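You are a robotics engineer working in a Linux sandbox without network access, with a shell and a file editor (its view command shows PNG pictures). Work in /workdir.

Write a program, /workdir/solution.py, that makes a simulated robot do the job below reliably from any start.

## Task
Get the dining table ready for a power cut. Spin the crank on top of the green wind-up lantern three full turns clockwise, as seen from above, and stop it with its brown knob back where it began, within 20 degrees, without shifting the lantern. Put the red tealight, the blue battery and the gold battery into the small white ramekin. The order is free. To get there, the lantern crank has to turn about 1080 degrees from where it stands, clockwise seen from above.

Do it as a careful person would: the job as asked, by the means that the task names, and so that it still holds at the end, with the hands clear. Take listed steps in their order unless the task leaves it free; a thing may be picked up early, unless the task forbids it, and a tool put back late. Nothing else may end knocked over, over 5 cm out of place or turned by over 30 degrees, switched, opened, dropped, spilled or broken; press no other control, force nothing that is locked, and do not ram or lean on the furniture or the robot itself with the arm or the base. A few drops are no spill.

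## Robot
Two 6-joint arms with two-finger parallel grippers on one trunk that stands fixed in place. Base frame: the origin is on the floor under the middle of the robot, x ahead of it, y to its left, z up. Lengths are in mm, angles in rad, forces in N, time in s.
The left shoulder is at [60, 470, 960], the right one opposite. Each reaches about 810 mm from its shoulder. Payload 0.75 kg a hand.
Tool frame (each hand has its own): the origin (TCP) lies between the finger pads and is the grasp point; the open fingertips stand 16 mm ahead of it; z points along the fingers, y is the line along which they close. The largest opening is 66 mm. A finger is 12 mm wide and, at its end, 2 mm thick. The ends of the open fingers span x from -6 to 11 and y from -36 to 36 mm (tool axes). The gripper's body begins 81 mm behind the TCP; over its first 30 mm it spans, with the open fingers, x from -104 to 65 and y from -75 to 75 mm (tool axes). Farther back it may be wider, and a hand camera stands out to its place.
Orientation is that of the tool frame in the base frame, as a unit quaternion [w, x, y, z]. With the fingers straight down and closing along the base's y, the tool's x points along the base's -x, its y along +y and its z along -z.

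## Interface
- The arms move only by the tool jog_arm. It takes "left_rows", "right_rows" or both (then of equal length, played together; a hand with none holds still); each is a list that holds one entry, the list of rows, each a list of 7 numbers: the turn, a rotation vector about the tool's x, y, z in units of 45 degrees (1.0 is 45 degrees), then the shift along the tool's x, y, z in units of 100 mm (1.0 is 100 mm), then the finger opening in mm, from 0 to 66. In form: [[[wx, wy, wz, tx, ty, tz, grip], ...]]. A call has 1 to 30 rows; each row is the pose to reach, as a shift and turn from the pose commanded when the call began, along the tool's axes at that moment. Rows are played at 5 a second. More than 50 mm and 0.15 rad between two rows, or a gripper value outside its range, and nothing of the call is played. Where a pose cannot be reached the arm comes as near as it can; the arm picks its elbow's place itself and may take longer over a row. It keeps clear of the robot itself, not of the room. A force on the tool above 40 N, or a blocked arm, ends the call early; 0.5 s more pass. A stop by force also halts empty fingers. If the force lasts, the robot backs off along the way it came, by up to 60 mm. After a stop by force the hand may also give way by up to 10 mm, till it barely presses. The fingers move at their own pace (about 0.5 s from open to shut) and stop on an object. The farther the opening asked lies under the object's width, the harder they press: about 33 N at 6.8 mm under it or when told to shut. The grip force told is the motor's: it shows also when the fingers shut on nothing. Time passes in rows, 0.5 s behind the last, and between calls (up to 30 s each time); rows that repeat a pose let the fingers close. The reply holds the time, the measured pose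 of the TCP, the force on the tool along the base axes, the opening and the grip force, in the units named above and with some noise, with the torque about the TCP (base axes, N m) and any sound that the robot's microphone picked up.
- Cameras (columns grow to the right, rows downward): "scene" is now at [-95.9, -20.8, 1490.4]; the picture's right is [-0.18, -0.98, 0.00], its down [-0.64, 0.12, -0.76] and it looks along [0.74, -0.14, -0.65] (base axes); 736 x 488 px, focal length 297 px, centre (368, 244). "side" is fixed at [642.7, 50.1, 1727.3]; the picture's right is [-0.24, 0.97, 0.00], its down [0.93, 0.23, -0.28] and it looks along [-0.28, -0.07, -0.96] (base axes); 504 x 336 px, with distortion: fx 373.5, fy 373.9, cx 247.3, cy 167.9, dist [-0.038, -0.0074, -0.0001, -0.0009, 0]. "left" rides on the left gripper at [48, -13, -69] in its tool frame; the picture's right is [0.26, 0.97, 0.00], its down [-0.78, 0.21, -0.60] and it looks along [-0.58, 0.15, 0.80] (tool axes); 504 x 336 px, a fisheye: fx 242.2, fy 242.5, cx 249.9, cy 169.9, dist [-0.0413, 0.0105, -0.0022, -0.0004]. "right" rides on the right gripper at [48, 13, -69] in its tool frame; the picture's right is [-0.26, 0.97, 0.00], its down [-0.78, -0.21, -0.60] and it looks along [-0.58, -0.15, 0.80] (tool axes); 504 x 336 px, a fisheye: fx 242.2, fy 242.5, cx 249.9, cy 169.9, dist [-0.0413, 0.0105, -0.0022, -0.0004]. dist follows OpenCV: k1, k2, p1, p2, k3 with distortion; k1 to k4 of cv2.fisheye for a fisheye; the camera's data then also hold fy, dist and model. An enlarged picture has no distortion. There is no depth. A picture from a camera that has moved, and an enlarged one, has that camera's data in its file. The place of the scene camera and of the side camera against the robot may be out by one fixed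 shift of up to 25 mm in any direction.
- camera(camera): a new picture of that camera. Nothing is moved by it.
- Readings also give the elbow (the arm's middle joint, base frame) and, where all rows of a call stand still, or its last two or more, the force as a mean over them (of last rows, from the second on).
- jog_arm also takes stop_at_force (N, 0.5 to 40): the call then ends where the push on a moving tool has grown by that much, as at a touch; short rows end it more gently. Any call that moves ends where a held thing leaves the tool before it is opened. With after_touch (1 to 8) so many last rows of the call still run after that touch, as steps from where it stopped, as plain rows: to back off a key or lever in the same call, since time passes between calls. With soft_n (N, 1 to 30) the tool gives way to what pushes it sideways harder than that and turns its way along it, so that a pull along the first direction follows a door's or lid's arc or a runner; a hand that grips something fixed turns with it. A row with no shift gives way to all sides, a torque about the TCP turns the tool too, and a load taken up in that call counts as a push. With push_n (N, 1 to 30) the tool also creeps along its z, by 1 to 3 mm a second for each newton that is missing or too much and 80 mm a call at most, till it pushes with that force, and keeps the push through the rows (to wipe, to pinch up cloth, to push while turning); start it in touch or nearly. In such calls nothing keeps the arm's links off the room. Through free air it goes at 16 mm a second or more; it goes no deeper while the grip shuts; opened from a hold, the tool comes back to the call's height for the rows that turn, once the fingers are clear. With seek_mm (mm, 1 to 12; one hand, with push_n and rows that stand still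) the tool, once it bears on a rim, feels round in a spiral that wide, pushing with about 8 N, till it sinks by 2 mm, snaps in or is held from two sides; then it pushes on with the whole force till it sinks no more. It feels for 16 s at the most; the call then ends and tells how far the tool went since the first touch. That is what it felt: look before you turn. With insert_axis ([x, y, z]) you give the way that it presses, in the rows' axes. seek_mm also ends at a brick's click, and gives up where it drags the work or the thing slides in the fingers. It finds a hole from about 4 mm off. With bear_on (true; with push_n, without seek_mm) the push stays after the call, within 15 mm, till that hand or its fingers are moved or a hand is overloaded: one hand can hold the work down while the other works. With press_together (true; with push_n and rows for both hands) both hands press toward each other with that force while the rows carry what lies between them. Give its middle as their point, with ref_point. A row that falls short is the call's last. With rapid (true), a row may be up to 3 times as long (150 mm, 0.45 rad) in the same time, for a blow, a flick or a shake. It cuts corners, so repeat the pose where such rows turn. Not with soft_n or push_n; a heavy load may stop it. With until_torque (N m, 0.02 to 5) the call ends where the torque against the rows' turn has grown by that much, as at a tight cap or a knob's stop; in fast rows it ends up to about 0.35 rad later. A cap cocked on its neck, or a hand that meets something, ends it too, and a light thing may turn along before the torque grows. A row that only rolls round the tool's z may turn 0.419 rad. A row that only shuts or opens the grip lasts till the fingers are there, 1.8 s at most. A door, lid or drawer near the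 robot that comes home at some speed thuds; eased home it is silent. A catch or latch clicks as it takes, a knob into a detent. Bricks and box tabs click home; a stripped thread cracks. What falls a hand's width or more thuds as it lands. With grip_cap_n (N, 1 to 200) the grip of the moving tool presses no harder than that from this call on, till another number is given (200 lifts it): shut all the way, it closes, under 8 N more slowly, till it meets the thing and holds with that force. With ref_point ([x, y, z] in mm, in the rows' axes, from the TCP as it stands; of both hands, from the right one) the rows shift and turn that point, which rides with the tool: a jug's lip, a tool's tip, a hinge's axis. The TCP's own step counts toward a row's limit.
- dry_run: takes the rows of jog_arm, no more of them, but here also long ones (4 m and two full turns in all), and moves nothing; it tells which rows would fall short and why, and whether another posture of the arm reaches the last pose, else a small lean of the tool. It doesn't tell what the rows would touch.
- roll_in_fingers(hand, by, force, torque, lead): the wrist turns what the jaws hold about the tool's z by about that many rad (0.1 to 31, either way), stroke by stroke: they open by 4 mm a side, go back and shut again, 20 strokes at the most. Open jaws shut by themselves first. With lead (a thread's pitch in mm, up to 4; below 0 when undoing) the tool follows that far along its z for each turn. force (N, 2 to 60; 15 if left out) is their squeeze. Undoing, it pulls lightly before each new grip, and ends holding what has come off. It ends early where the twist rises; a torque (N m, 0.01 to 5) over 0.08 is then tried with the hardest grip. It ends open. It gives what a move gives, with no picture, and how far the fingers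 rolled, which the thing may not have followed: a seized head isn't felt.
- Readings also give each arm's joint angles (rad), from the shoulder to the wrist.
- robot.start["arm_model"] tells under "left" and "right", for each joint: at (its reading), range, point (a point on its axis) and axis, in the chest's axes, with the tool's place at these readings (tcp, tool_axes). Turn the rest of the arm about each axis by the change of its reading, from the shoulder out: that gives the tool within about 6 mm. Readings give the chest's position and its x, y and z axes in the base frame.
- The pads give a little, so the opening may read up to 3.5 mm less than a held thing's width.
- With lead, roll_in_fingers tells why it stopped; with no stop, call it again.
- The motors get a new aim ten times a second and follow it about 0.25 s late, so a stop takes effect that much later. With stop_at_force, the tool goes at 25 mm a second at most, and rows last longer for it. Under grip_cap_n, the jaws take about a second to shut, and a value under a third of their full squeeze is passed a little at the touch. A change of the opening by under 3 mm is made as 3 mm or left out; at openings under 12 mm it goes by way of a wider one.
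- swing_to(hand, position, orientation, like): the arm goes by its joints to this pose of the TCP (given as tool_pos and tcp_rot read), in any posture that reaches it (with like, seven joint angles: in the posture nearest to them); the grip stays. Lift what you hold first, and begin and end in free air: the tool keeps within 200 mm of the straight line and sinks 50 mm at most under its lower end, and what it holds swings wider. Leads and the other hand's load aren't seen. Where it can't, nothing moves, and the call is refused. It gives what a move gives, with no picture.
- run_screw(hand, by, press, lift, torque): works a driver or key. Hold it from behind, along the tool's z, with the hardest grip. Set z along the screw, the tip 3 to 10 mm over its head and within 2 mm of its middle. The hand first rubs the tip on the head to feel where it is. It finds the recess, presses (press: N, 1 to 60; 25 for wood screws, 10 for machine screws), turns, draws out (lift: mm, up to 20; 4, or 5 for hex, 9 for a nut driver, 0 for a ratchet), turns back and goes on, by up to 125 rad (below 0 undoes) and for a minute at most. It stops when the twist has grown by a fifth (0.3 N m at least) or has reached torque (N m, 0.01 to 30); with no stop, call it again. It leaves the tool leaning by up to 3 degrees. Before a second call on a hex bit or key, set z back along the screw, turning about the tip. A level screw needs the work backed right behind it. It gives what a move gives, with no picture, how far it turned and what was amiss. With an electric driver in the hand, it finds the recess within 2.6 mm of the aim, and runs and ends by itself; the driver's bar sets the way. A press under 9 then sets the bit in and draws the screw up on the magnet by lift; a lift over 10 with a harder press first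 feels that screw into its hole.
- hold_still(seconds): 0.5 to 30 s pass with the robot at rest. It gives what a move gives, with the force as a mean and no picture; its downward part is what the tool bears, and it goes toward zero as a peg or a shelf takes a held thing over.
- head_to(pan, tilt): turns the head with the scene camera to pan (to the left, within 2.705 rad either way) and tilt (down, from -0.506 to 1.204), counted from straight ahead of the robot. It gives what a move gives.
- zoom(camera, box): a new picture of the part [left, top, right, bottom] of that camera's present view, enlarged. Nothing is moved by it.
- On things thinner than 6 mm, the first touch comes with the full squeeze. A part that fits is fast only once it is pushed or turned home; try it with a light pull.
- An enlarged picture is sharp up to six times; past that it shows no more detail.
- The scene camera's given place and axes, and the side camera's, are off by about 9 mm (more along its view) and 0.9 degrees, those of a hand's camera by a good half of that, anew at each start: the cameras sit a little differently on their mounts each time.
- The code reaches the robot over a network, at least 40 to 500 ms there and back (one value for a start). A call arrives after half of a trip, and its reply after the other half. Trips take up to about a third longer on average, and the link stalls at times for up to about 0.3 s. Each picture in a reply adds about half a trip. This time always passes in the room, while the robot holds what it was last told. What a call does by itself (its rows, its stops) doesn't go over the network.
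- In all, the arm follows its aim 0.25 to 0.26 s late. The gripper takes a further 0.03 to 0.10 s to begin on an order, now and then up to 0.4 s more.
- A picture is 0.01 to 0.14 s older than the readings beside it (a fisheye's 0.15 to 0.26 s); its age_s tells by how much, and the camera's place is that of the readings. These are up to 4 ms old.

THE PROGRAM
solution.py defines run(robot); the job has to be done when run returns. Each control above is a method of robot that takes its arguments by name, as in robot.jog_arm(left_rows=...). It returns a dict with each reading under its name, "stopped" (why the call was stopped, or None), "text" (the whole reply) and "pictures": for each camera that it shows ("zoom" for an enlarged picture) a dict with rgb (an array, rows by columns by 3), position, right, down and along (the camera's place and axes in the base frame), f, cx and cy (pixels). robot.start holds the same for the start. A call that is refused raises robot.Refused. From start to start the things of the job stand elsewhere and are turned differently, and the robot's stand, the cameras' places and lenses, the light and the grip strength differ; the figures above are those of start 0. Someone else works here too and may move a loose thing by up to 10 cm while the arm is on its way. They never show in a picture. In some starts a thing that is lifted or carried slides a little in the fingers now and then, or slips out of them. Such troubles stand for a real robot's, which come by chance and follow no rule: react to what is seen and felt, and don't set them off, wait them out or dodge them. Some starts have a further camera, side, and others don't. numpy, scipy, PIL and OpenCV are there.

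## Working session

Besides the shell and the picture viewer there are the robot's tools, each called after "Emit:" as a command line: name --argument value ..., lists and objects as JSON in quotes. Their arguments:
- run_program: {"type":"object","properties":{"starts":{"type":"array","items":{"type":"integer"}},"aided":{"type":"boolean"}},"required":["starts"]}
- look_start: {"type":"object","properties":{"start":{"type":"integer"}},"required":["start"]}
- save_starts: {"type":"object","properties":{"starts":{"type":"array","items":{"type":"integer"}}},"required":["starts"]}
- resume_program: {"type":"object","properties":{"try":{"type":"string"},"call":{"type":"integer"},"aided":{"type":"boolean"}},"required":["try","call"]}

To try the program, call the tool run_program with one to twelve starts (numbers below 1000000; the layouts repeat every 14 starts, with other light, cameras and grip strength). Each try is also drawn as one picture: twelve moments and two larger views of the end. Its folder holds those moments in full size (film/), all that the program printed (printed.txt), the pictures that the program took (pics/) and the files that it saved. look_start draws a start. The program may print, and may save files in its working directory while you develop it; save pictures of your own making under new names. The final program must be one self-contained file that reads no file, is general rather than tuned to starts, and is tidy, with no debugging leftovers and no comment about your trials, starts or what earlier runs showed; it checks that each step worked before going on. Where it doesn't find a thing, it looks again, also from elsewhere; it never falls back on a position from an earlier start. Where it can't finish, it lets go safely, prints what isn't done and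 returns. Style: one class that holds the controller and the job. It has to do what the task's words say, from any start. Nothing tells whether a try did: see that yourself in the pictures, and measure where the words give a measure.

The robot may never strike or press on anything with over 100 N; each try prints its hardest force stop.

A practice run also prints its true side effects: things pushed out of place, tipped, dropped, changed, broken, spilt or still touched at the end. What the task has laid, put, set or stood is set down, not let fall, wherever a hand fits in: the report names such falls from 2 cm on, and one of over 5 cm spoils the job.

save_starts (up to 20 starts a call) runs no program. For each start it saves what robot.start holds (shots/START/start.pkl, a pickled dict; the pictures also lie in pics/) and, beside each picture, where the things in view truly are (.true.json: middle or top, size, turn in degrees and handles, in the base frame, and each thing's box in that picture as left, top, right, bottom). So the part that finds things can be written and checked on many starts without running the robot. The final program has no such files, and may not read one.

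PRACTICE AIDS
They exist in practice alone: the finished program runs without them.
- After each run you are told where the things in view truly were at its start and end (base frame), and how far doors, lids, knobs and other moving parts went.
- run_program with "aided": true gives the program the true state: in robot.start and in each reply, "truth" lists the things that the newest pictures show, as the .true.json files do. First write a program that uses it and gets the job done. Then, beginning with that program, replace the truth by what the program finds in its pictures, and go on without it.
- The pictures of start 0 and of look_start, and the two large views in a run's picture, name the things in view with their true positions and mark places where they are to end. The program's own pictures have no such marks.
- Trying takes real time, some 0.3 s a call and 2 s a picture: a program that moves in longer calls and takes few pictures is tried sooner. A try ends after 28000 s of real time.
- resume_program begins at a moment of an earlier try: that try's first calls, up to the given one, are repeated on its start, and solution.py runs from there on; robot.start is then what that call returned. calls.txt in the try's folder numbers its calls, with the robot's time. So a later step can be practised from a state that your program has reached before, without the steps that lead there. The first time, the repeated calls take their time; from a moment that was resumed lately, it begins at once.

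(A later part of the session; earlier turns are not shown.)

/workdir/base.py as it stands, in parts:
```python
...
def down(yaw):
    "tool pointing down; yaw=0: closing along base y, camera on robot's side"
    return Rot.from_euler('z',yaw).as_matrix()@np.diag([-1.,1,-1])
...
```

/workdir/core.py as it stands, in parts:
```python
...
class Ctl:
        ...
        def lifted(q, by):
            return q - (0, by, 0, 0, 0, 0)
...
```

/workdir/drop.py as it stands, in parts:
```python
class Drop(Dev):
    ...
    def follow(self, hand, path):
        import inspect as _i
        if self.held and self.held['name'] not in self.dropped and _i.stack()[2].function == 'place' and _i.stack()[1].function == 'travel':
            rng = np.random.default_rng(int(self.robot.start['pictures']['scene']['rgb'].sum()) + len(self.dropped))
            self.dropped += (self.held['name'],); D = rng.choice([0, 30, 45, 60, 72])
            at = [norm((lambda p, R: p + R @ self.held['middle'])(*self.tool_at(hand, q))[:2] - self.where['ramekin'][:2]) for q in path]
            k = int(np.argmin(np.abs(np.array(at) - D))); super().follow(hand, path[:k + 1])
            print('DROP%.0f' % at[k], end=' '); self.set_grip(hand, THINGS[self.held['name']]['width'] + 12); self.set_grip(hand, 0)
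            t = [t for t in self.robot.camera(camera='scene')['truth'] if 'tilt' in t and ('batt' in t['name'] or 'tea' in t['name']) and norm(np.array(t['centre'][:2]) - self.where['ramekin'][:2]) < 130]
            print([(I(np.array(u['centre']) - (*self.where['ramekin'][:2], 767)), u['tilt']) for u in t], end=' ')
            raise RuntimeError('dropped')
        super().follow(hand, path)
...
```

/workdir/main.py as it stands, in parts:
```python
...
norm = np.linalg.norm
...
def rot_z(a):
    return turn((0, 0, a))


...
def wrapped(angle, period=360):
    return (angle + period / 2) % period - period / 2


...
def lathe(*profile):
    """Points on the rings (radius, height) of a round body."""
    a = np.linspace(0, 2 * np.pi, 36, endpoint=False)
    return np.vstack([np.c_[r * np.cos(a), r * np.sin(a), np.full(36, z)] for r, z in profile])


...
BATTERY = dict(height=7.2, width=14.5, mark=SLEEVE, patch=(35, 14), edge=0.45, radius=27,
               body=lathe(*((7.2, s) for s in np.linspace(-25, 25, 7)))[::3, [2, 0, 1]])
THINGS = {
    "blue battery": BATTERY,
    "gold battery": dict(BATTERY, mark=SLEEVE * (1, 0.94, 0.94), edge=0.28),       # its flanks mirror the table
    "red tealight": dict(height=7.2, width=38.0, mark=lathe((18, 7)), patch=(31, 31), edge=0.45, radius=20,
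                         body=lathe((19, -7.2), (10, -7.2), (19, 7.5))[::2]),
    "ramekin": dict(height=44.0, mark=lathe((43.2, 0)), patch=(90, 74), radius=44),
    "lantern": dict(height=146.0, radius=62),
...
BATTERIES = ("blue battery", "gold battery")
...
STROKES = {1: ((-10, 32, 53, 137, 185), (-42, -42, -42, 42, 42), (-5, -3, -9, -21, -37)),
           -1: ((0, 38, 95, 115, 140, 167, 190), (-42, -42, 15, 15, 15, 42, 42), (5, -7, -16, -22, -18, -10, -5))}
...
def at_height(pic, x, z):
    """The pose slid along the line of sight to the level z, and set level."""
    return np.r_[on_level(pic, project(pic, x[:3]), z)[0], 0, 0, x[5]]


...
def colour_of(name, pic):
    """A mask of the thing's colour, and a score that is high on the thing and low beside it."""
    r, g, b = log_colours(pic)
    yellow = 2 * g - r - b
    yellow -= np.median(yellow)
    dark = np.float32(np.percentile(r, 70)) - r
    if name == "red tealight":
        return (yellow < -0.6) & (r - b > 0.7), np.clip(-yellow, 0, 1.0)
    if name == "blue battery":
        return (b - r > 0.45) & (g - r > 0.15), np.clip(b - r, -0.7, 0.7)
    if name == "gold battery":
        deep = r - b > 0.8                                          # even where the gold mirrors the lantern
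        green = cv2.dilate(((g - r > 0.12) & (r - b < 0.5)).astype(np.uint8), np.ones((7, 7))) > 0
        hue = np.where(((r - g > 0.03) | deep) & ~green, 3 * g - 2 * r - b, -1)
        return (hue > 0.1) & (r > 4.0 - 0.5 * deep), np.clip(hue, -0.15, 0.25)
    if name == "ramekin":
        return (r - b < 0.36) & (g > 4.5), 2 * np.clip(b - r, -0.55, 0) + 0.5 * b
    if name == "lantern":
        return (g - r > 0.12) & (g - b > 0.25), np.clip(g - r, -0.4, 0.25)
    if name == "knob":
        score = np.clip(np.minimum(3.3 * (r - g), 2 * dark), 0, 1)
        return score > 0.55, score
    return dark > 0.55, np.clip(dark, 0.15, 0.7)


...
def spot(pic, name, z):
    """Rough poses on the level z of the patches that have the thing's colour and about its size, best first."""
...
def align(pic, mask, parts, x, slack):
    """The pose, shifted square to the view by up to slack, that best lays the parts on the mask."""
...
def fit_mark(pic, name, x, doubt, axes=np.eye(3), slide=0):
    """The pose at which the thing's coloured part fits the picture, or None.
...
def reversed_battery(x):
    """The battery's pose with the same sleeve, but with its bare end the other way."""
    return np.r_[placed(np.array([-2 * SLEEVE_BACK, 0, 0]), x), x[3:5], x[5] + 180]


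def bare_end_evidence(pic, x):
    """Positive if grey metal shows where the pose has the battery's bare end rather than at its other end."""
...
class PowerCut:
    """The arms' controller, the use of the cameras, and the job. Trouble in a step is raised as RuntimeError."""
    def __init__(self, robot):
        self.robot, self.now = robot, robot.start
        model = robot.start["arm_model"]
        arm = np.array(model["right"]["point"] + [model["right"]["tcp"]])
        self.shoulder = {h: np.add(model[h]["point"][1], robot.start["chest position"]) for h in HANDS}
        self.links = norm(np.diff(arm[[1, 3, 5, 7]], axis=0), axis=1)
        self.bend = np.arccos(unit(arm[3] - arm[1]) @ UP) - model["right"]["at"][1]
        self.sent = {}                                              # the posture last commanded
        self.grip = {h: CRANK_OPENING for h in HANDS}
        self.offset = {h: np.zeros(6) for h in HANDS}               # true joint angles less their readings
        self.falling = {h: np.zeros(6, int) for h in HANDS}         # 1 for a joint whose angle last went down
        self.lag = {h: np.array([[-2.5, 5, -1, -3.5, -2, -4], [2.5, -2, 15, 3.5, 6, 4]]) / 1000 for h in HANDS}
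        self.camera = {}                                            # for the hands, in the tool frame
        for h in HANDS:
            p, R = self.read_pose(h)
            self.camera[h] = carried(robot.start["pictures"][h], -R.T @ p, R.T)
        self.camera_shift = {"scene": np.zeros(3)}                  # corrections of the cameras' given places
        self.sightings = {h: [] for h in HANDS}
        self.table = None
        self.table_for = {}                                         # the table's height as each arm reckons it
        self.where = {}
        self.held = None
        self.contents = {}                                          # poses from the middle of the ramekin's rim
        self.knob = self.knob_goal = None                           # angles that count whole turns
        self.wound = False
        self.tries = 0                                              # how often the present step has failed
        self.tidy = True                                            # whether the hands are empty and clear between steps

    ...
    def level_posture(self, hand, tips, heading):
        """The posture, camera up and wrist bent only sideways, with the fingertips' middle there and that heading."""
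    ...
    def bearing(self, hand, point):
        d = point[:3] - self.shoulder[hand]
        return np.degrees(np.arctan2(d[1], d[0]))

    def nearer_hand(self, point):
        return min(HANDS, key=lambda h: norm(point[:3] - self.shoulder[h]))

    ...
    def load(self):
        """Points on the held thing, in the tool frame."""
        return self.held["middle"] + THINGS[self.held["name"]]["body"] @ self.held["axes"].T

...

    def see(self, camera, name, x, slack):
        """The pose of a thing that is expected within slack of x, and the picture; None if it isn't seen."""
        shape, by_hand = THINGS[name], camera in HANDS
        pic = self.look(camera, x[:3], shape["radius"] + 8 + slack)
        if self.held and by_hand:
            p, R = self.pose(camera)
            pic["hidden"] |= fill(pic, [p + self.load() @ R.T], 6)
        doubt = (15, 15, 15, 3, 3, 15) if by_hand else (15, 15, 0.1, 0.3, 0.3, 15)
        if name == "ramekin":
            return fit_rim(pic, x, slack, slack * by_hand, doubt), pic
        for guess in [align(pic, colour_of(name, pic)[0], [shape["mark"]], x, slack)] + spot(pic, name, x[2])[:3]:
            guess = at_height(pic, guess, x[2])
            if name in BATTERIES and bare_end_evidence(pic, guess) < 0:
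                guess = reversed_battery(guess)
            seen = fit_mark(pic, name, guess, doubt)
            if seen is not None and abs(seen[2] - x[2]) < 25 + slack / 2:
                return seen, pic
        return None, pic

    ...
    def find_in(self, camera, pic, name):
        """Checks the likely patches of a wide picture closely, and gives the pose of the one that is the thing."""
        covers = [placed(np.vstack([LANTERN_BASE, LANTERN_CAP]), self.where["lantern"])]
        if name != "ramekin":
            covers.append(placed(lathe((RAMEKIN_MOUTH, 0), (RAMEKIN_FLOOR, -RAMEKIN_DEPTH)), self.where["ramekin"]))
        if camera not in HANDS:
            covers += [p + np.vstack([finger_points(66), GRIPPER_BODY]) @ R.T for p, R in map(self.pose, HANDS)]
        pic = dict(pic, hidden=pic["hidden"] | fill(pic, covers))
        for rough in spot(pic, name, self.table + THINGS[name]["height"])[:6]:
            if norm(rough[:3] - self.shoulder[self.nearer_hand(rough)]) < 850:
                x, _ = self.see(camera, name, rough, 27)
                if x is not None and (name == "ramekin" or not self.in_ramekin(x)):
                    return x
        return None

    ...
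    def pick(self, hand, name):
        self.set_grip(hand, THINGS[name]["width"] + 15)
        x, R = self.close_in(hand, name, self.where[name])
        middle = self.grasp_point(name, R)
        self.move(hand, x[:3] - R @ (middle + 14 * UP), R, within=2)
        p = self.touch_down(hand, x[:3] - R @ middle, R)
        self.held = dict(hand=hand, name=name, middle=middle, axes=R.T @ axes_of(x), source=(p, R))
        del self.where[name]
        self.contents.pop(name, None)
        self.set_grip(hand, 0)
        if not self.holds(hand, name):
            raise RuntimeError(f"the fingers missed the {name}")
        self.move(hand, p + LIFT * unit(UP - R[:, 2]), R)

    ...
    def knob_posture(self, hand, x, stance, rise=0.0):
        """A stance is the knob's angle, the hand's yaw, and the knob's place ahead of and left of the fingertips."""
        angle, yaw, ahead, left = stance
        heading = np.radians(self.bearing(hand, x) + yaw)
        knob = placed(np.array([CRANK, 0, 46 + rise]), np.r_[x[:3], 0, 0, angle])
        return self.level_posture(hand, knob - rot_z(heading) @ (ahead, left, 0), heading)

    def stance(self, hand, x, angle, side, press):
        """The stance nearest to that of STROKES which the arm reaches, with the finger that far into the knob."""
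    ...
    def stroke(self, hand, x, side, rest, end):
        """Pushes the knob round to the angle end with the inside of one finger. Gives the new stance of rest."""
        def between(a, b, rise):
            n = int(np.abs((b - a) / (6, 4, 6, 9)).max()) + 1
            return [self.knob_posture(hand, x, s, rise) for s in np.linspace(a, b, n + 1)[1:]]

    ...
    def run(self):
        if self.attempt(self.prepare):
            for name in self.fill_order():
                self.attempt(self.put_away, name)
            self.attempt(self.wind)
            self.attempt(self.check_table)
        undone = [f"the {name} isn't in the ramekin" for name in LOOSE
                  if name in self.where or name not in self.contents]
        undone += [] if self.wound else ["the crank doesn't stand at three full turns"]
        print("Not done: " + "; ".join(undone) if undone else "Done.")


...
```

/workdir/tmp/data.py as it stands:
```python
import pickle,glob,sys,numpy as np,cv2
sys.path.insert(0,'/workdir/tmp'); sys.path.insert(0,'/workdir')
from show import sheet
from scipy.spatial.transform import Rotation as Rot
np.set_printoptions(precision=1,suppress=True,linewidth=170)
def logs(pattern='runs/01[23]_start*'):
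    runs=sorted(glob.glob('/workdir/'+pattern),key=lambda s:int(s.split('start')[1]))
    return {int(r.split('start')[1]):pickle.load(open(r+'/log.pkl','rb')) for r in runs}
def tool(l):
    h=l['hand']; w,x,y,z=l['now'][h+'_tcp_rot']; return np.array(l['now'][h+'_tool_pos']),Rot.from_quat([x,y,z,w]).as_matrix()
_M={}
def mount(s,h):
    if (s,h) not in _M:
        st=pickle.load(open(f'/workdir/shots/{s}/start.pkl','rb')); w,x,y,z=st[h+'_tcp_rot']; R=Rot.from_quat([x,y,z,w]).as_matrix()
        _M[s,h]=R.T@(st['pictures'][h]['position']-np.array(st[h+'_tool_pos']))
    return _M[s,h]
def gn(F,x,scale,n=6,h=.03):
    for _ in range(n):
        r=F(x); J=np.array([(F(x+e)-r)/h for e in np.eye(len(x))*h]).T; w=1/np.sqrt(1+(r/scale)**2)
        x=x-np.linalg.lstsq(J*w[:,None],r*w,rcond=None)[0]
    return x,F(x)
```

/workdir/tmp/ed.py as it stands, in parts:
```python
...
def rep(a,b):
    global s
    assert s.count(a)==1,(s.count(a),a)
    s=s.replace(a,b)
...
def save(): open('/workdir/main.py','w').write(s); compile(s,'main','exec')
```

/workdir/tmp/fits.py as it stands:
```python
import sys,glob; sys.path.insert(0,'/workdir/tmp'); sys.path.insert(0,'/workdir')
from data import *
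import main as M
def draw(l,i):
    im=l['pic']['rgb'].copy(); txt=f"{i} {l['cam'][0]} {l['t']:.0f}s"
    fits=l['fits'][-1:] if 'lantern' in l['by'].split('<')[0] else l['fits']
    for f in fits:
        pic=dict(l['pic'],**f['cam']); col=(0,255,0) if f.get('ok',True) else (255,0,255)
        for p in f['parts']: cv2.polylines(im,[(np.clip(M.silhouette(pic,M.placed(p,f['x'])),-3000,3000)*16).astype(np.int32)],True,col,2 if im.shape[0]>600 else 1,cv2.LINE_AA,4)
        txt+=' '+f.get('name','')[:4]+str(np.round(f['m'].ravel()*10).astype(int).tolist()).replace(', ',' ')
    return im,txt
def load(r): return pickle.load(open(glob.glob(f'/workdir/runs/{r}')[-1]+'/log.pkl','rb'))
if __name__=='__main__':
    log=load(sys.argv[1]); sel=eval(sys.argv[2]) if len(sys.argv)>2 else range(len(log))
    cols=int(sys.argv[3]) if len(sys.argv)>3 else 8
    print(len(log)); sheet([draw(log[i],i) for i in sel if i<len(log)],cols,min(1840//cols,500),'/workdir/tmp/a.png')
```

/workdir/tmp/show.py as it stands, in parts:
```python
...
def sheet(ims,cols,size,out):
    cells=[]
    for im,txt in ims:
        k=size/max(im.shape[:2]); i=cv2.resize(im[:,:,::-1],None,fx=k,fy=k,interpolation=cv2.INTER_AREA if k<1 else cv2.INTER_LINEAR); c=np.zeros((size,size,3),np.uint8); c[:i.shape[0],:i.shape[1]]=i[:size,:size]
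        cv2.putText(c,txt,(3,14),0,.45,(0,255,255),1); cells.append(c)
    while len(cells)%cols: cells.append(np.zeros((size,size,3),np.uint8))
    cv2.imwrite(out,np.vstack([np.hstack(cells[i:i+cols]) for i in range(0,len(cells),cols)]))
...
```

```bash
cd /workdir/tmp; cat cover.py | tail -n 14; cat > wcov.py <<'E'
import sys,pickle,types,numpy as np
sys.path.insert(0,'/workdir'); import main as M
from multiprocessing import Pool
st=pickle.load(open('/workdir/shots/1/start.pkl','rb'))
def job(a):
    X,Y=a; P=M.PowerCut(types.SimpleNamespace(start=st)); P.table=760
    x=np.array([X,Y,906,0,0,-135.]); P.where={'lantern':x,'ramekin':np.array([X-170,Y,804,0,0,0.])}
    h=P.nearer_hand(x); bad=[]
    for yaw,back,up in ((15,110,85),(35,50,90),(-35,50,90)):
        hd=np.radians(P.bearing(h,x)+yaw)
        if P.level_posture(h,x[:3]+M.rot_z(hd)@(-back,0,up),hd) is None: bad.append(('view',yaw))
    paths=[]; P.follow=lambda hand,path: paths.append(path)
    rest=np.array([x[5],15,-10,0]); goal=x[5]-1080
    if P.knob_posture(h,x,rest,45) is None: bad.append('rest')
    x=x.copy()
    for _ in range(16):
        if x[5]<goal+6: break
        phase=(P.bearing(h,x)+180-x[5])%360; side=-1 if 80<=phase<260 else 1
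        end=max(x[5]-((98 if side>0 else 278)-phase)%360,goal)
        rest=P.stroke(h,x,side,rest,end); x[5]=end
    Q=[q for p in paths for q in p]; n=sum(q is None for q in Q); Q=np.array([q for q in Q if q is not None])
    # worst misalignment between push and course
    dev=0
    for side in (1,-1):
        for ang in range(0,360,5):
            course=M.wrapped(side*(ang-90-P.bearing(h,x))-90)+90
            if 0<course<180:
                s=P.stance(h,x,ang,side,4); c,y,a=M.STROKES[side]; dev=max(dev,abs(np.interp(course,c,y)-side*s[1]))
    return f"{X} {Y} {h[0]} d={np.linalg.norm((x[:3]-P.shoulder[h])[:2]):.0f} bad={bad} none={n} minq2={Q[:,2].min():.2f} q4={Q[:,4].min():.2f}..{Q[:,4].max():.2f} q3={Q[:,3].min():.2f}..{Q[:,3].max():.2f} dev={dev:.0f}"
if __name__=='__main__':
    G=[(608,-85),(608,-14),(643,21),(573,21),(643,-49),(679,-14),(679,-85),(679,57),(643,-120),(538,-14),(538,-85),(573,-120),(573,92),(608,127),(502,21),(714,-49),(714,21)]
    for r in Pool(4).map(job,G): print(r)
E
time python3 wcov.py; nproc
```

```text
                if name=='red tealight': P.contents={n:np.array([0,y,-32.8,0,0,0]) for n,y in zip(M.BATTERIES,(-8,8))}
                try:
                    p,Q=P.plan_release(h); m=p+Q@P.held['middle']-W['ramekin'][:3]; A=Q@P.held['axes']
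                    rel=(*m+(0,0,32.8-14.5*(name=='red tealight')),np.degrees(np.arccos(-Q[2,2])),np.degrees(abs(np.arcsin(A[2,0])) if name in M.BATTERIES else np.arccos(min(1,A[2,2]))),np.linalg.norm(p-200*Q[:,2]-P.shoulder[h]))
                except RuntimeError: pass
            out.append((s,name[:3],k,x[[0,1,5]],h[0],c,None if R is None else np.degrees(np.arccos(-R[2,2])),rel))
    return out
if __name__=='__main__':
    t=time.time()
    with Pool(2) as p: O=sum(p.map(job,range(14)),[])
    print(len(O),time.time()-t); pickle.dump(O,open('cover.pkl','wb'))
    for o in O:
        if o[7] is None or o[7][2]>10 or o[7][4]>15: print(*o[:5],'%.0f'%o[5],o[6] and '%.0f'%o[6],o[7] and np.array(o[7]))
    A=np.array([o[7] for o in O if o[7]]); print(np.percentile(A[:,2:],[50,90,100],axis=0))
608 -85 r d=670 bad=[] none=0 minq2=0.69 q4=-1.07..0.97 q3=1.57..1.57 dev=0
608 -14 r d=713 bad=[] none=0 minq2=0.60 q4=-1.04..0.97 q3=1.57..1.57 dev=11
643 21 l d=736 bad=[] none=0 minq2=0.60 q4=-0.92..0.97 q3=1.57..1.57 dev=23
573 21 l d=682 bad=[] none=0 minq2=0.60 q4=-1.06..0.97 q3=1.57..1.57 dev=1
643 -49 r d=719 bad=[] none=0 minq2=0.60 q4=-1.03..0.97 q3=1.57..1.57 dev=14
679 -14 r d=769 bad=[] none=0 minq2=0.30 q4=-0.68..0.78 q3=1.57..1.57 dev=42
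679 -85 r d=729 bad=[] none=0 minq2=0.60 q4=-0.96..0.97 q3=1.57..1.57 dev=19
679 57 l d=744 bad=[] none=0 minq2=0.60 q4=-0.86..0.96 q3=1.57..1.57 dev=27
643 -120 r d=680 bad=[] none=0 minq2=0.60 q4=-1.06..0.97 q3=1.57..1.57 dev=0
538 -14 r d=661 bad=[] none=0 minq2=0.76 q4=-1.07..0.97 q3=1.57..1.57 dev=0
538 -85 r d=614 bad=[] none=0 minq2=1.08 q4=-1.07..0.96 q3=1.57..1.57 dev=0
573 -120 r d=621 bad=[] none=0 minq2=1.03 q4=-1.07..0.96 q3=1.57..1.57 dev=0
573 92 l d=637 bad=[] none=0 minq2=0.93 q4=-1.07..0.96 q3=1.57..1.57 dev=0
608 127 l d=647 bad=[] none=0 minq2=0.87 q4=-1.07..0.97 q3=1.57..1.57 dev=0
502 21 l d=630 bad=[] none=0 minq2=0.98 q4=-1.07..0.96 q3=1.57..1.57 dev=0
714 -49 r d=778 bad=[] none=12 minq2=0.10 q4=-0.60..0.72 q3=1.57..1.57 dev=42
714 21 l d=793 bad=[] none=57 minq2=0.15 q4=-0.43..0.54 q3=1.57..1.57 dev=42
2
real	0m45.882s
user	1m25.543s
sys	0m0.181s
```

```bash
cd /workdir/tmp; cat fits.py | head -50; cat ls.py; cat multi.py; ls ../runs | tail -20; for s in 131 133 134 130; do cat ../runs/034_start$s/printed.txt | cut -c1-400; echo; done
```

```text
import sys,glob; sys.path.insert(0,'/workdir/tmp'); sys.path.insert(0,'/workdir')
from data import *
import main as M
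def draw(l,i):
    im=l['pic']['rgb'].copy(); txt=f"{i} {l['cam'][0]} {l['t']:.0f}s"
    fits=l['fits'][-1:] if 'lantern' in l['by'].split('<')[0] else l['fits']
    for f in fits:
        pic=dict(l['pic'],**f['cam']); col=(0,255,0) if f.get('ok',True) else (255,0,255)
        for p in f['parts']: cv2.polylines(im,[(np.clip(M.silhouette(pic,M.placed(p,f['x'])),-3000,3000)*16).astype(np.int32)],True,col,2 if im.shape[0]>600 else 1,cv2.LINE_AA,4)
        txt+=' '+f.get('name','')[:4]+str(np.round(f['m'].ravel()*10).astype(int).tolist()).replace(', ',' ')
    return im,txt
def load(r): return pickle.load(open(glob.glob(f'/workdir/runs/{r}')[-1]+'/log.pkl','rb'))
if __name__=='__main__':
    log=load(sys.argv[1]); sel=eval(sys.argv[2]) if len(sys.argv)>2 else range(len(log))
    cols=int(sys.argv[3]) if len(sys.argv)>3 else 8
    print(len(log)); sheet([draw(log[i],i) for i in sel if i<len(log)],cols,min(1840//cols,500),'/workdir/tmp/a.png')
from fits import *
log=load(sys.argv[1]); o=[]
for i,l in enumerate(log):
    b=l['by'].split('<'); 
    if l['cam']!='scene' or len(sys.argv)>2: o.append(f"{i}{l['cam'][0]}:"+','.join(f.get('name','L')[:3]+('' if f.get('ok',True) else '!') for f in l['fits'][-2:]))
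print(' '.join(o))
from fits import *
ims=[]
for a in sys.argv[2:]:
    r,sel=a.split(':'); log=load(r)
    for i in eval('['+sel+']'):
        im,t=draw(log[i],i); ims.append((im,r.split('start')[1]+':'+t))
c=int(sys.argv[1]); sheet(ims,c,min(1840//c,460),'/workdir/tmp/a.png')
033_start122
033_start123
033_start124
033_start125
033_start126
033_start127
033_start128
034_start129
034_start130
034_start131
034_start132
034_start133
034_start134
035_start140
035_start141
035_start142
035_start143
035_start144
035_start145
035_start146
table [762,762,763]
blue r n4 [-10,-4] td1 F[8,1,10] DROP75 [('[81,95,0]', 0), ('[92,-55,0]', 23)] Trouble: dropped
w0 rel [46,-61,54] [-6,-11] blue r n2 [-35,-4] td1 F[-14,-11,10] w12 rel [7,8,12] [-15,-14] in [9,6,0,307]
gold l n2 [0,0] td-0 F[5,-4,11] DROP63 [('[81,95,0]', 0), ('[4,10,4]', 23), ('[6,100,0]', 157)] Trouble: dropped
w0 rel [12,60,58] [-4,-5] gold l n2 [0,0] td-1 F[-1,1,9] w12 rel [-9,-6,7] [-5,-14] in [10,6,0,668] [-13,-8,0,484]
red  l n2 [-15,-7] td1 F[-12,9,4] Trouble: the left arm stopped: stopped in row 4 (left hand): the held thing left the tool; the commanded pose is now the measured one
w0 rel [81,97,31] [-14,-7] red  l n2 [-15,-7] td1 F[-18,14,5] DROP55 [('[13,90,0]', 180), ('[4,10,4]', 23), ('[-17,-6,4]', 127)] Trouble: dropped
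w0 rel [11,53,58] [-15,-3] in [9,6,0,1028] [-13,-8,0,844]
Trouble: the red tealight isn't seen
in [9,6,0,1388] [-13,-9,0,1204]
Trouble: the red tealight isn't seen
in [9,6,0,1747] [-12,-9,0,1564]
Trouble: the red tealight isn't seen
in [9,6,0,2108] [-13,-8,0,1924]
Trouble: the red tealight isn't seen
in [9,6,0,2467] [-13,-8,0,2284]
Trouble: the red tealight isn't seen
in [9,6,0,2827] [-12,-9,0,2644]
Trouble: the red tealight isn't seen
in [9,6,0,3187] [-12,-9,0,3004]
Trouble: the red tealight isn't seen
in [9,6,0,3547] [-13,-9,0,3364]
Trouble: the red tealight isn't seen
in [9,7,0,3907] [-12,-8,0,3724]
Trouble: the red tealight isn't seen
in [8,7,0,4267] [-13,-9,0,4084]
Trouble: the red tealight isn't seen
in [9,6,0,4627] [-12,-10,0,4444]
Trouble: the red tealight isn't seen
in [9,6,0,4987] [-12,-9,0,4804]
Trouble: the red tealight isn't seen
in [8,7,0,5347] [-14,-9,0,5164]
Trouble: the red tealight isn't seen
in [9,6,0,5707] [-12,-9,0,5524]
Trouble: the red tealight isn't seen
Not done: the red tealight isn't in the ramekin

table [762,761,762]
blue r n2 [-5,0] td-1 F[6,2,11] DROP4 [('[11,-7,4]', 67), ('[40,53,0]', 0)] Trouble: dropped
w0 rel [0,-4,55] [-5,-13] in [10,3,0,472]
gold l n2 [-15,-12] td-0 F[-10,10,6] DROP7 [('[11,-7,4]', 67), ('[-14,-10,4]', 23)] Trouble: dropped
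w0 rel [-6,0,60] [-5,-7] in [10,4,0,832] [-13,-2,0,295]
Trouble: the red tealight isn't where it was
red  l n2 [-40,0] td-1 F[27,-11,-8] DROP66 [('[117,51,0]', 180), ('[11,-7,4]', 67), ('[-14,-10,4]', 23)] Trouble: dropped
w0 rel [49,42,66] [-24,2] in [10,2,0,1192] [-14,-3,0,655]
Trouble: the red tealight isn't seen
in [11,2,0,1553] [-13,-2,0,1015]
Trouble: the red tealight isn't seen
in [11,2,0,1912] [-12,-3,0,1375]
Trouble: the red tealight isn't seen
in [11,3,0,2272] [-13,-2,0,1735]
Trouble: the red tealight isn't seen
in [11,2,0,2632] [-13,-2,0,2095]
Trouble: the red tealight isn't seen
in [10,3,0,2992] [-13,-2,0,2455]
Trouble: the red tealight isn't seen
in [11,2,0,3352] [-13,-3,0,2815]
Trouble: the red tealight isn't seen
in [11,3,0,3712] [-13,-3,0,3175]
Trouble: the red tealight isn't seen
in [10,3,0,4072] [-13,-2,0,3535]
Trouble: the red tealight isn't seen
in [11,2,0,4432] [-12,-3,0,3895]
Trouble: the red tealight isn't seen
in [11,2,0,4792] [-13,-2,0,4255]
Trouble: the red tealight isn't seen
in [11,3,0,5152] [-13,-2,0,4615]
Trouble: the red tealight isn't seen
in [11,2,0,5512] [-12,-4,0,4975]
Trouble: the red tealight isn't seen
in [10,2,0,5872] [-13,-4,0,5335]
Trouble: the red tealight isn't seen
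Not done: the red tealight isn't in the ramekin

table [758,758,757]
gold l n2 [-10,0] td-1 F[4,-3,12] DROP30 [('[2,15,22]', 90)] Trouble: dropped
w0 rel [9,25,58] [-5,-11] in [0,0,0,0]
blue r n2 [-10,0] td0 F[11,4,10] DROP35 [('[10,-35,45]', 23), ('[2,15,22]', 90)] Trouble: dropped
w0 rel [4,-35,59] [-10,5] Trouble: the left hand finds no grasp on the blue battery
Trouble: the left hand finds no grasp on the blue battery
Trouble: the left hand finds no grasp on the blue battery
Trouble: the right hand finds no grasp on the blue battery
Trouble: the blue battery isn't where it was
Trouble: the blue battery isn't where it was
Trouble: the blue battery isn't where it was
red  l n2 [-10,0] td-1 F[16,-12,8] DROP52 [('[16,92,0]', 180), ('[10,-35,45]', 23), ('[2,15,22]', 90)] Trouble: dropped
w0 rel [6,51,60] [-13,0] in [0,0,0,0]
Trouble: the red tealight isn't seen
in [0,0,0,0]
Trouble: the red tealight isn't seen
in [0,0,0,0]
Trouble: the red tealight isn't seen
in [0,0,0,0]
Trouble: the red tealight isn't seen
in [0,0,0,0]
Trouble: the red tealight isn't seen
in [0,0,0,0]
Trouble: the red tealight isn't seen
in [0,0,0,0]
Trouble: the red tealight isn't seen
Trouble: the left hand finds no grasp on the blue battery
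Trouble: the left hand finds no grasp on the blue battery
Trouble: the left hand finds no grasp on the blue battery
Trouble: the left hand finds no grasp on the blue battery
Trouble: the left hand finds no grasp on the blue battery
Trouble: the left hand finds no grasp on the blue battery
Trouble: the left hand finds no grasp on the blue battery
Trouble: the left hand finds no grasp on the blue battery
Not done: the blue battery isn't in the ramekin; the red tealight isn't in the ramekin

table [761,761,762]
Trouble: the blue battery isn't where it was
blue r n2 [-20,-4] td1 F[10,3,10] DROP10 [('[2,-6,4]', 23)] Trouble: dropped
w0 rel [7,-8,56] [-19,-14] in [3,-5,0,270]
gold l n2 [-5,4] td-0 F[8,-4,7] DROP50 [('[2,-6,4]', 23), ('[14,63,0]', 157)] Trouble: dropped
w0 rel [14,47,57] [-9,1] gold l n2 [-15,0] td-1 F[-15,12,4] w13 rel [-10,-3,17] [-15,0] in [9,-5,0,629] [-14,-2,0,275]
red  l n2 [-15,0] td-1 F[4,-4,9] DROP29 [('[-4,4,27]', 118), ('[8,-6,4]', 67), ('[-15,-2,4]', 113)] Trouble: dropped
w0 rel [4,26,58] [-14,-5] in [9,-5,0,629] [-13,-2,0,635]
Trouble: the red tealight isn't seen
in [9,-5,0,629] [-14,-4,0,995]
Trouble: the red tealight isn't seen
in [9,-5,0,629] [-13,-2,0,1355]
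Trouble: the red tealight isn't seen
in [9,-5,0,629] [-12,-3,0,1715]
Trouble: the red tealight isn't seen
in [9,-5,0,629] [-13,-2,0,2075]
Trouble: the red tealight isn't seen
in [9,-5,0,629] [-13,-3,0,2435]
Trouble: the red tealight isn't seen
in [9,-5,0,629] [-14,-2,0,2795]
Trouble: the red tealight isn't seen
in [9,-5,0,629] [-13,-3,0,3155]
Trouble: the red tealight isn't seen
in [9,-5,0,629] [-13,-2,0,275]
in [9,-5,0,629] [-13,-3,0,635]
Trouble: the red tealight isn't seen
in [9,-5,0,629] [-14,-1,0,995]
Trouble: the red tealight isn't seen
in [9,-5,0,629] [-13,-2,0,1355]
Trouble: the red tealight isn't seen
Trouble: the gold battery isn't where it was
Trouble: the gold battery isn't where it was
Trouble: the gold battery isn't where it was
Trouble: the gold battery isn't where it was
Not done: the gold battery isn't in the ramekin; the red tealight isn't in the ramekin
```

```bash
cd /workdir/tmp; cat > ud.py <<'E'
from fits import *
out=[]
for r in ('034_start131','034_start133','034_start134'):
    log=load(r); got={'scene':[], 'hand':[]}
    for i,l in enumerate(log):
        for t in l['truth'] or []:
            if t['name']=='tealight' and t.get('tilt',0)>170:
                got['scene' if l['cam']=='scene' else 'hand'].append((i,l,t))
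    print(r,len(log),[i for i,_,_ in got['scene']][:12],[(i,l['by'].split('<')[:3]) for i,l,_ in got['hand']][:8])
    out.append((r,got))
print(out[0][1]['scene'][0][2])
ims=[]
for r,got in out:
    for k,n in (('scene',1),('hand',3)):
        for i,l,t in got[k][:n]:
            ims.append((l['pic']['rgb'],f'{r[-3:]} {i} {l["cam"]}'))
sheet(ims,4,440,'/workdir/tmp/a.png')
E
python3 ud.py
```

```text
034_start131 264 [66, 67, 79, 80, 92, 93, 105, 106, 118, 119, 131, 132] [(68, ['see', 'see_ramekin', 'inspect']), (69, ['see', 'inspect', 'inspect']), (70, ['see', 'inspect', 'inspect']), (71, ['see', 'inspect', 'inspect']), (72, ['search', 'put_away', 'attempt']), (73, ['search', 'put_away', 'attempt']), (74, ['search', 'put_away', 'attempt']), (75, ['search', 'put_away', 'attempt'])]
034_start133 252 [54, 55, 67, 68, 80, 81, 93, 94, 106, 107, 119, 120] [(56, ['see', 'see_ramekin', 'inspect']), (57, ['see', 'inspect', 'inspect']), (58, ['see', 'inspect', 'inspect']), (59, ['see', 'inspect', 'inspect']), (60, ['search', 'put_away', 'attempt']), (61, ['search', 'put_away', 'attempt']), (62, ['search', 'put_away', 'attempt']), (63, ['search', 'put_away', 'attempt'])]
034_start134 214 [75, 76, 77, 88, 89, 90, 101, 102, 103, 114, 115, 116] [(78, ['see', 'see_ramekin', 'inspect']), (79, ['see', 'inspect', 'inspect']), (80, ['see', 'inspect', 'inspect']), (81, ['search', 'put_away', 'attempt']), (82, ['search', 'put_away', 'attempt']), (83, ['search', 'put_away', 'attempt']), (84, ['search', 'put_away', 'attempt']), (85, ['search', 'put_away', 'attempt'])]
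{'name': 'tealight', 'centre': [421.0, 108.0, 767.0], 'size': [38.0, 38.0, 15.0], 'yaw': 107.0, 'tilt': 180, 'foot_top_z': [760.0, 775.0]}
```

View /workdir/tmp/a.png

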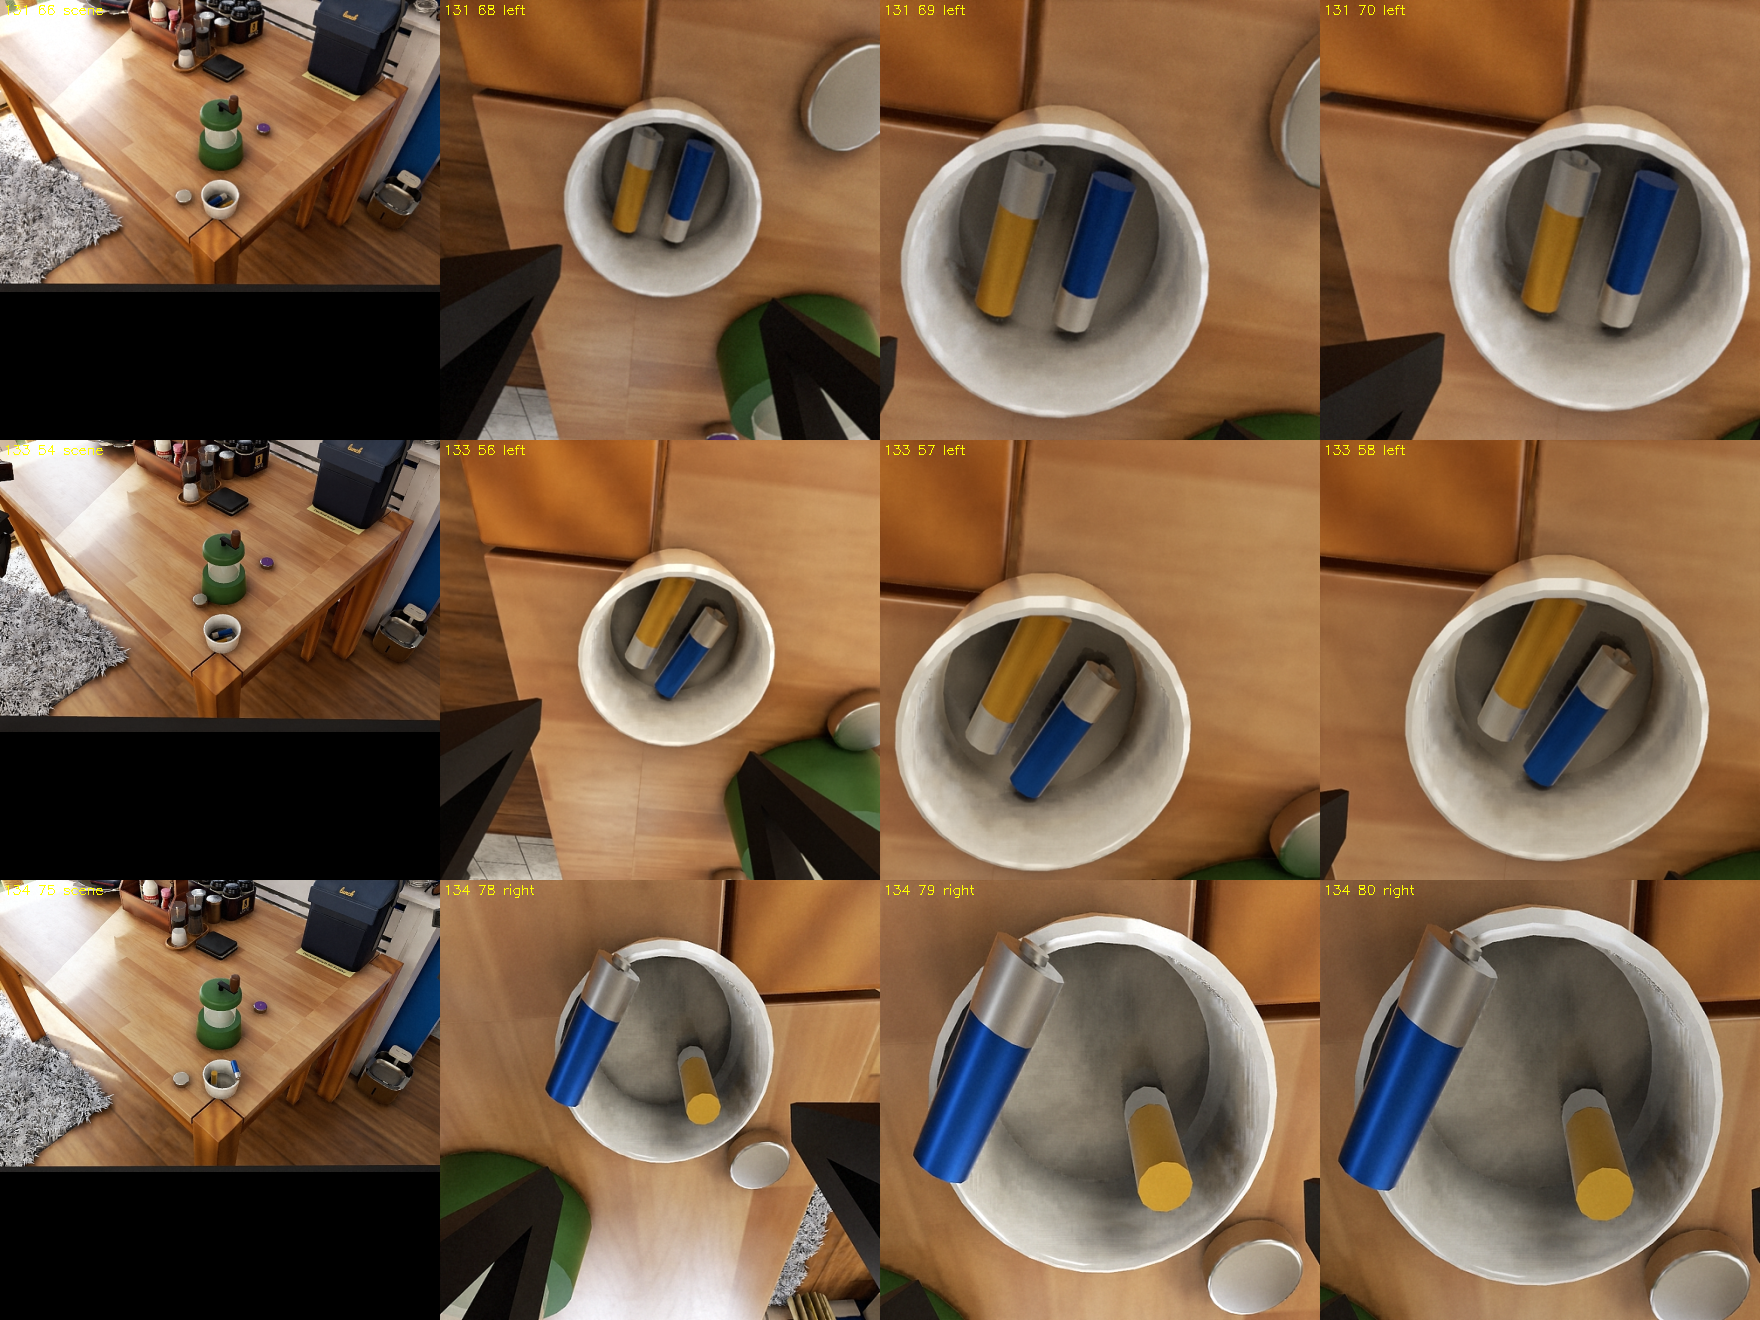

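```bash
cd /workdir/tmp; cat ed.py; cat > edit15.py <<'E'
from ed import *
rep('''THINGS = {
    "blue battery": BATTERY,''','''TEALIGHT = dict(height=7.2, width=38.0, mark=lathe((18, 7)), patch=(31, 31), edge=0.45, radius=20,
                body=lathe((19, -7.2), (10, -7.2), (19, 7.5))[::2])
THINGS = {
    "blue battery": BATTERY,''')
rep('''    "red tealight": dict(height=7.2, width=38.0, mark=lathe((18, 7)), patch=(31, 31), edge=0.45, radius=20,
                         body=lathe((19, -7.2), (10, -7.2), (19, 7.5))[::2]),
''','''    "red tealight": TEALIGHT,
    "overturned tealight": dict(TEALIGHT, mark=lathe((18.8, 7))),
''')
rep('''    if name == "blue battery":
        return (b - r''','''    if name == "overturned tealight":
        chroma = np.ptp([r, g, b], axis=0)
        return (chroma < 0.36) & (g > 4.3), -np.clip(chroma, 0.25, 0.65)
    if name == "blue battery":
        return (b - r''')
rep('''        self.held = None
        self.contents''','''        self.held = None
        self.lifted = set()
        self.contents''')
rep('''    def see(self, camera, name, x, slack):''','''    def guises(self, name):
        """How the thing may look from above: a tealight that has gone astray from the fingers may lie upside down."""
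        astray = name == "red tealight" and name in self.lifted and name not in self.contents
        return [name, "overturned tealight"] if astray else [name]

    def see(self, camera, name, x, slack):''')
between('''        for guess in [align(pic, colour_of(name, pic)[0], [shape["mark"]], x, slack)]''','''        return None, pic''','''        for guise in self.guises(name):
            for guess in [align(pic, colour_of(guise, pic)[0], [shape["mark"]], x, slack), *spot(pic, guise, x[2])[:3]]:
                guess = at_height(pic, guess, x[2])
                if name in BATTERIES and bare_end_evidence(pic, guess) < 0:
                    guess = reversed_battery(guess)
                seen = fit_mark(pic, guise, guess, doubt)
                if seen is not None and abs(seen[2] - x[2]) < 25 + slack / 2:
                    return seen, pic
''')
rep('''        for rough in spot(pic, name, self.table + THINGS[name]["height"])[:6]:
''','''        level = self.table + THINGS[name]["height"]
        for rough in [x for guise in self.guises(name) for x in spot(pic, guise, level)[:6]]:
''')
rep('''        del self.where[name]
        self.contents.pop(name, None)
''','''        del self.where[name]
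        self.contents.pop(name, None)
        self.lifted.add(name)
''')
rep('''isn't in the ramekin" for''','''isn't seen in the ramekin" for''')
save()
E
python3 edit15.py; diff main_v3.py ../main.py
```

```text
s=open('/workdir/main.py').read()
def rep(a,b):
    global s
    assert s.count(a)==1,(s.count(a),a)
    s=s.replace(a,b)
def between(a,b,new):
    global s
    i=s.index(a); j=s.index(b,i)
    s=s[:i]+new+s[j:]
def save(): open('/workdir/main.py','w').write(s); compile(s,'main','exec')
97a98,99
> TEALIGHT = dict(height=7.2, width=38.0, mark=lathe((18, 7)), patch=(31, 31), edge=0.45, radius=20,
>                 body=lathe((19, -7.2), (10, -7.2), (19, 7.5))[::2])
101,102c103,104
<     "red tealight": dict(height=7.2, width=38.0, mark=lathe((18, 7)), patch=(31, 31), edge=0.45, radius=20,
<                          body=lathe((19, -7.2), (10, -7.2), (19, 7.5))[::2]),
---
>     "red tealight": TEALIGHT,
>     "overturned tealight": dict(TEALIGHT, mark=lathe((18.8, 7))),
172a175,177
>     if name == "overturned tealight":
>         chroma = np.ptp([r, g, b], axis=0)
>         return (chroma < 0.36) & (g > 4.3), -np.clip(chroma, 0.25, 0.65)
416a422
>         self.lifted = set()
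735a742,746
>     def guises(self, name):
>         """How the thing may look from above: a tealight that has gone astray from the fingers may lie upside down."""
>         astray = name == "red tealight" and name in self.lifted and name not in self.contents
>         return [name, "overturned tealight"] if astray else [name]
> 
746,752c757,764
<         for guess in [align(pic, colour_of(name, pic)[0], [shape["mark"]], x, slack)] + spot(pic, name, x[2])[:3]:
<             guess = at_height(pic, guess, x[2])
<             if name in BATTERIES and bare_end_evidence(pic, guess) < 0:
<                 guess = reversed_battery(guess)
<             seen = fit_mark(pic, name, guess, doubt)
<             if seen is not None and abs(seen[2] - x[2]) < 25 + slack / 2:
<                 return seen, pic
---
>         for guise in self.guises(name):
>             for guess in [align(pic, colour_of(guise, pic)[0], [shape["mark"]], x, slack), *spot(pic, guise, x[2])[:3]]:
>                 guess = at_height(pic, guess, x[2])
>                 if name in BATTERIES and bare_end_evidence(pic, guess) < 0:
>                     guess = reversed_battery(guess)
>                 seen = fit_mark(pic, guise, guess, doubt)
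>                 if seen is not None and abs(seen[2] - x[2]) < 25 + slack / 2:
>                     return seen, pic
793c805,806
<         for rough in spot(pic, name, self.table + THINGS[name]["height"])[:6]:
---
>         level = self.table + THINGS[name]["height"]
>         for rough in [x for guise in self.guises(name) for x in spot(pic, guise, level)[:6]]:
908a922
>         self.lifted.add(name)
1219c1233
<         undone = [f"the {name} isn't in the ramekin" for name in LOOSE
---
>         undone = [f"the {name} isn't seen in the ramekin" for name in LOOSE
```

```bash
cd /workdir/tmp; cat > t23.py <<'E'
from fits import *
import os
# false finds of the grey look in the first wide scene picture of each logged run; true finds in the overturned ones
for d in sorted(glob.glob('/workdir/runs/03[1-5]_start*')):
    if not os.path.exists(d+'/log.pkl'): continue
    log=pickle.load(open(d+'/log.pkl','rb'))
    W=[l for l in log if l['cam']=='scene' and l['by'].startswith('survey')]
    res=[]
    for l in (W[0],W[-1]):
        pic=dict(l['pic'],hidden=np.zeros(l['pic']['rgb'].shape[:2],bool))
        c=[x for x in M.spot(pic,'overturned tealight',767) if min(np.linalg.norm(x[:3]-(60,s*470,960)) for s in (1,-1))<850]
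        res.append([x[:2].round().astype(int).tolist() for x in c])
    print(d[-8:],res)
E
python3 t23.py
```

```text
start100 [[], []]
start101 [[], []]
start102 [[], []]
start103 [[[681, -82]], [[673, -93]]]
start104 [[[717, -186]], []]
start105 [[], []]
start106 [[[543, -597], [766, -47]], []]
1_start3 [[[478, -505]], []]
start107 [[], []]
start108 [[[571, -653]], [[567, -655]]]
start109 [[], []]
start110 [[[699, -196]], [[692, -195], [567, -632]]]
start111 [[[496, -447]], []]
start112 [[[572, -652], [471, -500], [506, -535]], [[468, -486], [504, -522], [687, -196]]]
start113 [[[731, -141], [436, -454]], []]
start114 [[[732, -147]], [[489, -493], [709, -143], [457, -449]]]
start115 [[], []]
start116 [[[712, -122]], []]
start117 [[[401, -375]], []]
start118 [[[668, -156], [566, -616]], [[663, -170]]]
start119 [[], []]
start120 [[[567, -627]], [[570, -624]]]
start121 [[[633, 306]], [[639, 315]]]
start122 [[[587, -654], [484, -499], [522, -535]], [[479, -495], [579, -654], [517, -532]]]
start123 [[[716, -130]], []]
start124 [[], [[420, -479]]]
start125 [[[726, -118]], [[704, -134]]]
start126 [[[753, -200]], [[729, -191]]]
start127 [[], []]
start128 [[], []]
start129 [[[682, -164]], []]
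start130 [[], [[506, 28]]]
start131 [[[648, -98]], [[433, 109], [399, -394]]]
start132 [[[669, -150]], [[782, -66], [651, -170]]]
start133 [[], [[532, 92]]]
start134 [[[541, -609], [647, -155]], [[412, 49], [403, -436], [661, -163]]]
start140 [[[606, -665]], [[572, -631]]]
start141 [[], [[456, -447]]]
start142 [[[690, -143]], [[691, -140]]]
start143 [[[649, -173], [384, -451]], [[665, -158]]]
start144 [[[747, -92]], [[749, -89]]]
start145 [[[675, -87]], [[679, -97]]]
start146 [[[571, -630]], []]
```

```bash
cd /workdir; cat > tmp/edit16.py <<'E'
from ed import *
rep('''        return (chroma < 0.36) & (g > 4.3), -np.clip(chroma, 0.25, 0.65)''','''        return (chroma < 0.36) & (g > 4.3) & (2 * g - r - b > -0.15), -np.clip(chroma, 0.25, 0.65)''')
save()
E
(cd tmp; python3 edit16.py; python3 t23.py | grep -v '\[\[\], \[\]\]' | tr '\n' ';' | sed 's/start//g; s/ //g'); sed -e "s/if self.held and self.held\['name'\] not in self.dropped/if self.held and 'tea' in self.held['name'] and self.held['name'] not in self.dropped/; s/rng.choice(\[0, 30, 45, 60, 72\])/rng.choice([45, 52, 60])/" drop.py > drop2.py; cat main.py dev.py drop2.py > solution.py; python3 -m py_compile solution.py
```

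```text
106[[[544,-598],[766,-47]],[]];1_3[[[478,-505]],[]];108[[[571,-653]],[[567,-655]]];110[[],[[567,-632]]];111[[[496,-447]],[]];112[[[572,-652],[471,-500],[506,-535]],[[468,-486],[504,-522]]];113[[[436,-454]],[]];114[[],[[489,-493],[457,-449]]];117[[[401,-375]],[]];118[[[566,-616]],[]];120[[[567,-627]],[[570,-624]]];121[[[633,306]],[[639,315]]];122[[[587,-654],[484,-499],[522,-535]],[[479,-495],[579,-654],[517,-532]]];124[[],[[420,-479]]];130[[],[[506,28]]];131[[],[[433,109],[399,-394]]];132[[],[[782,-66]]];133[[],[[532,92]]];134[[[541,-609]],[[412,49],[403,-436]]];140[[[606,-666]],[[572,-632]]];141[[],[[456,-447]]];143[[[384,-451]],[]];146[[[571,-631]],[]];
```

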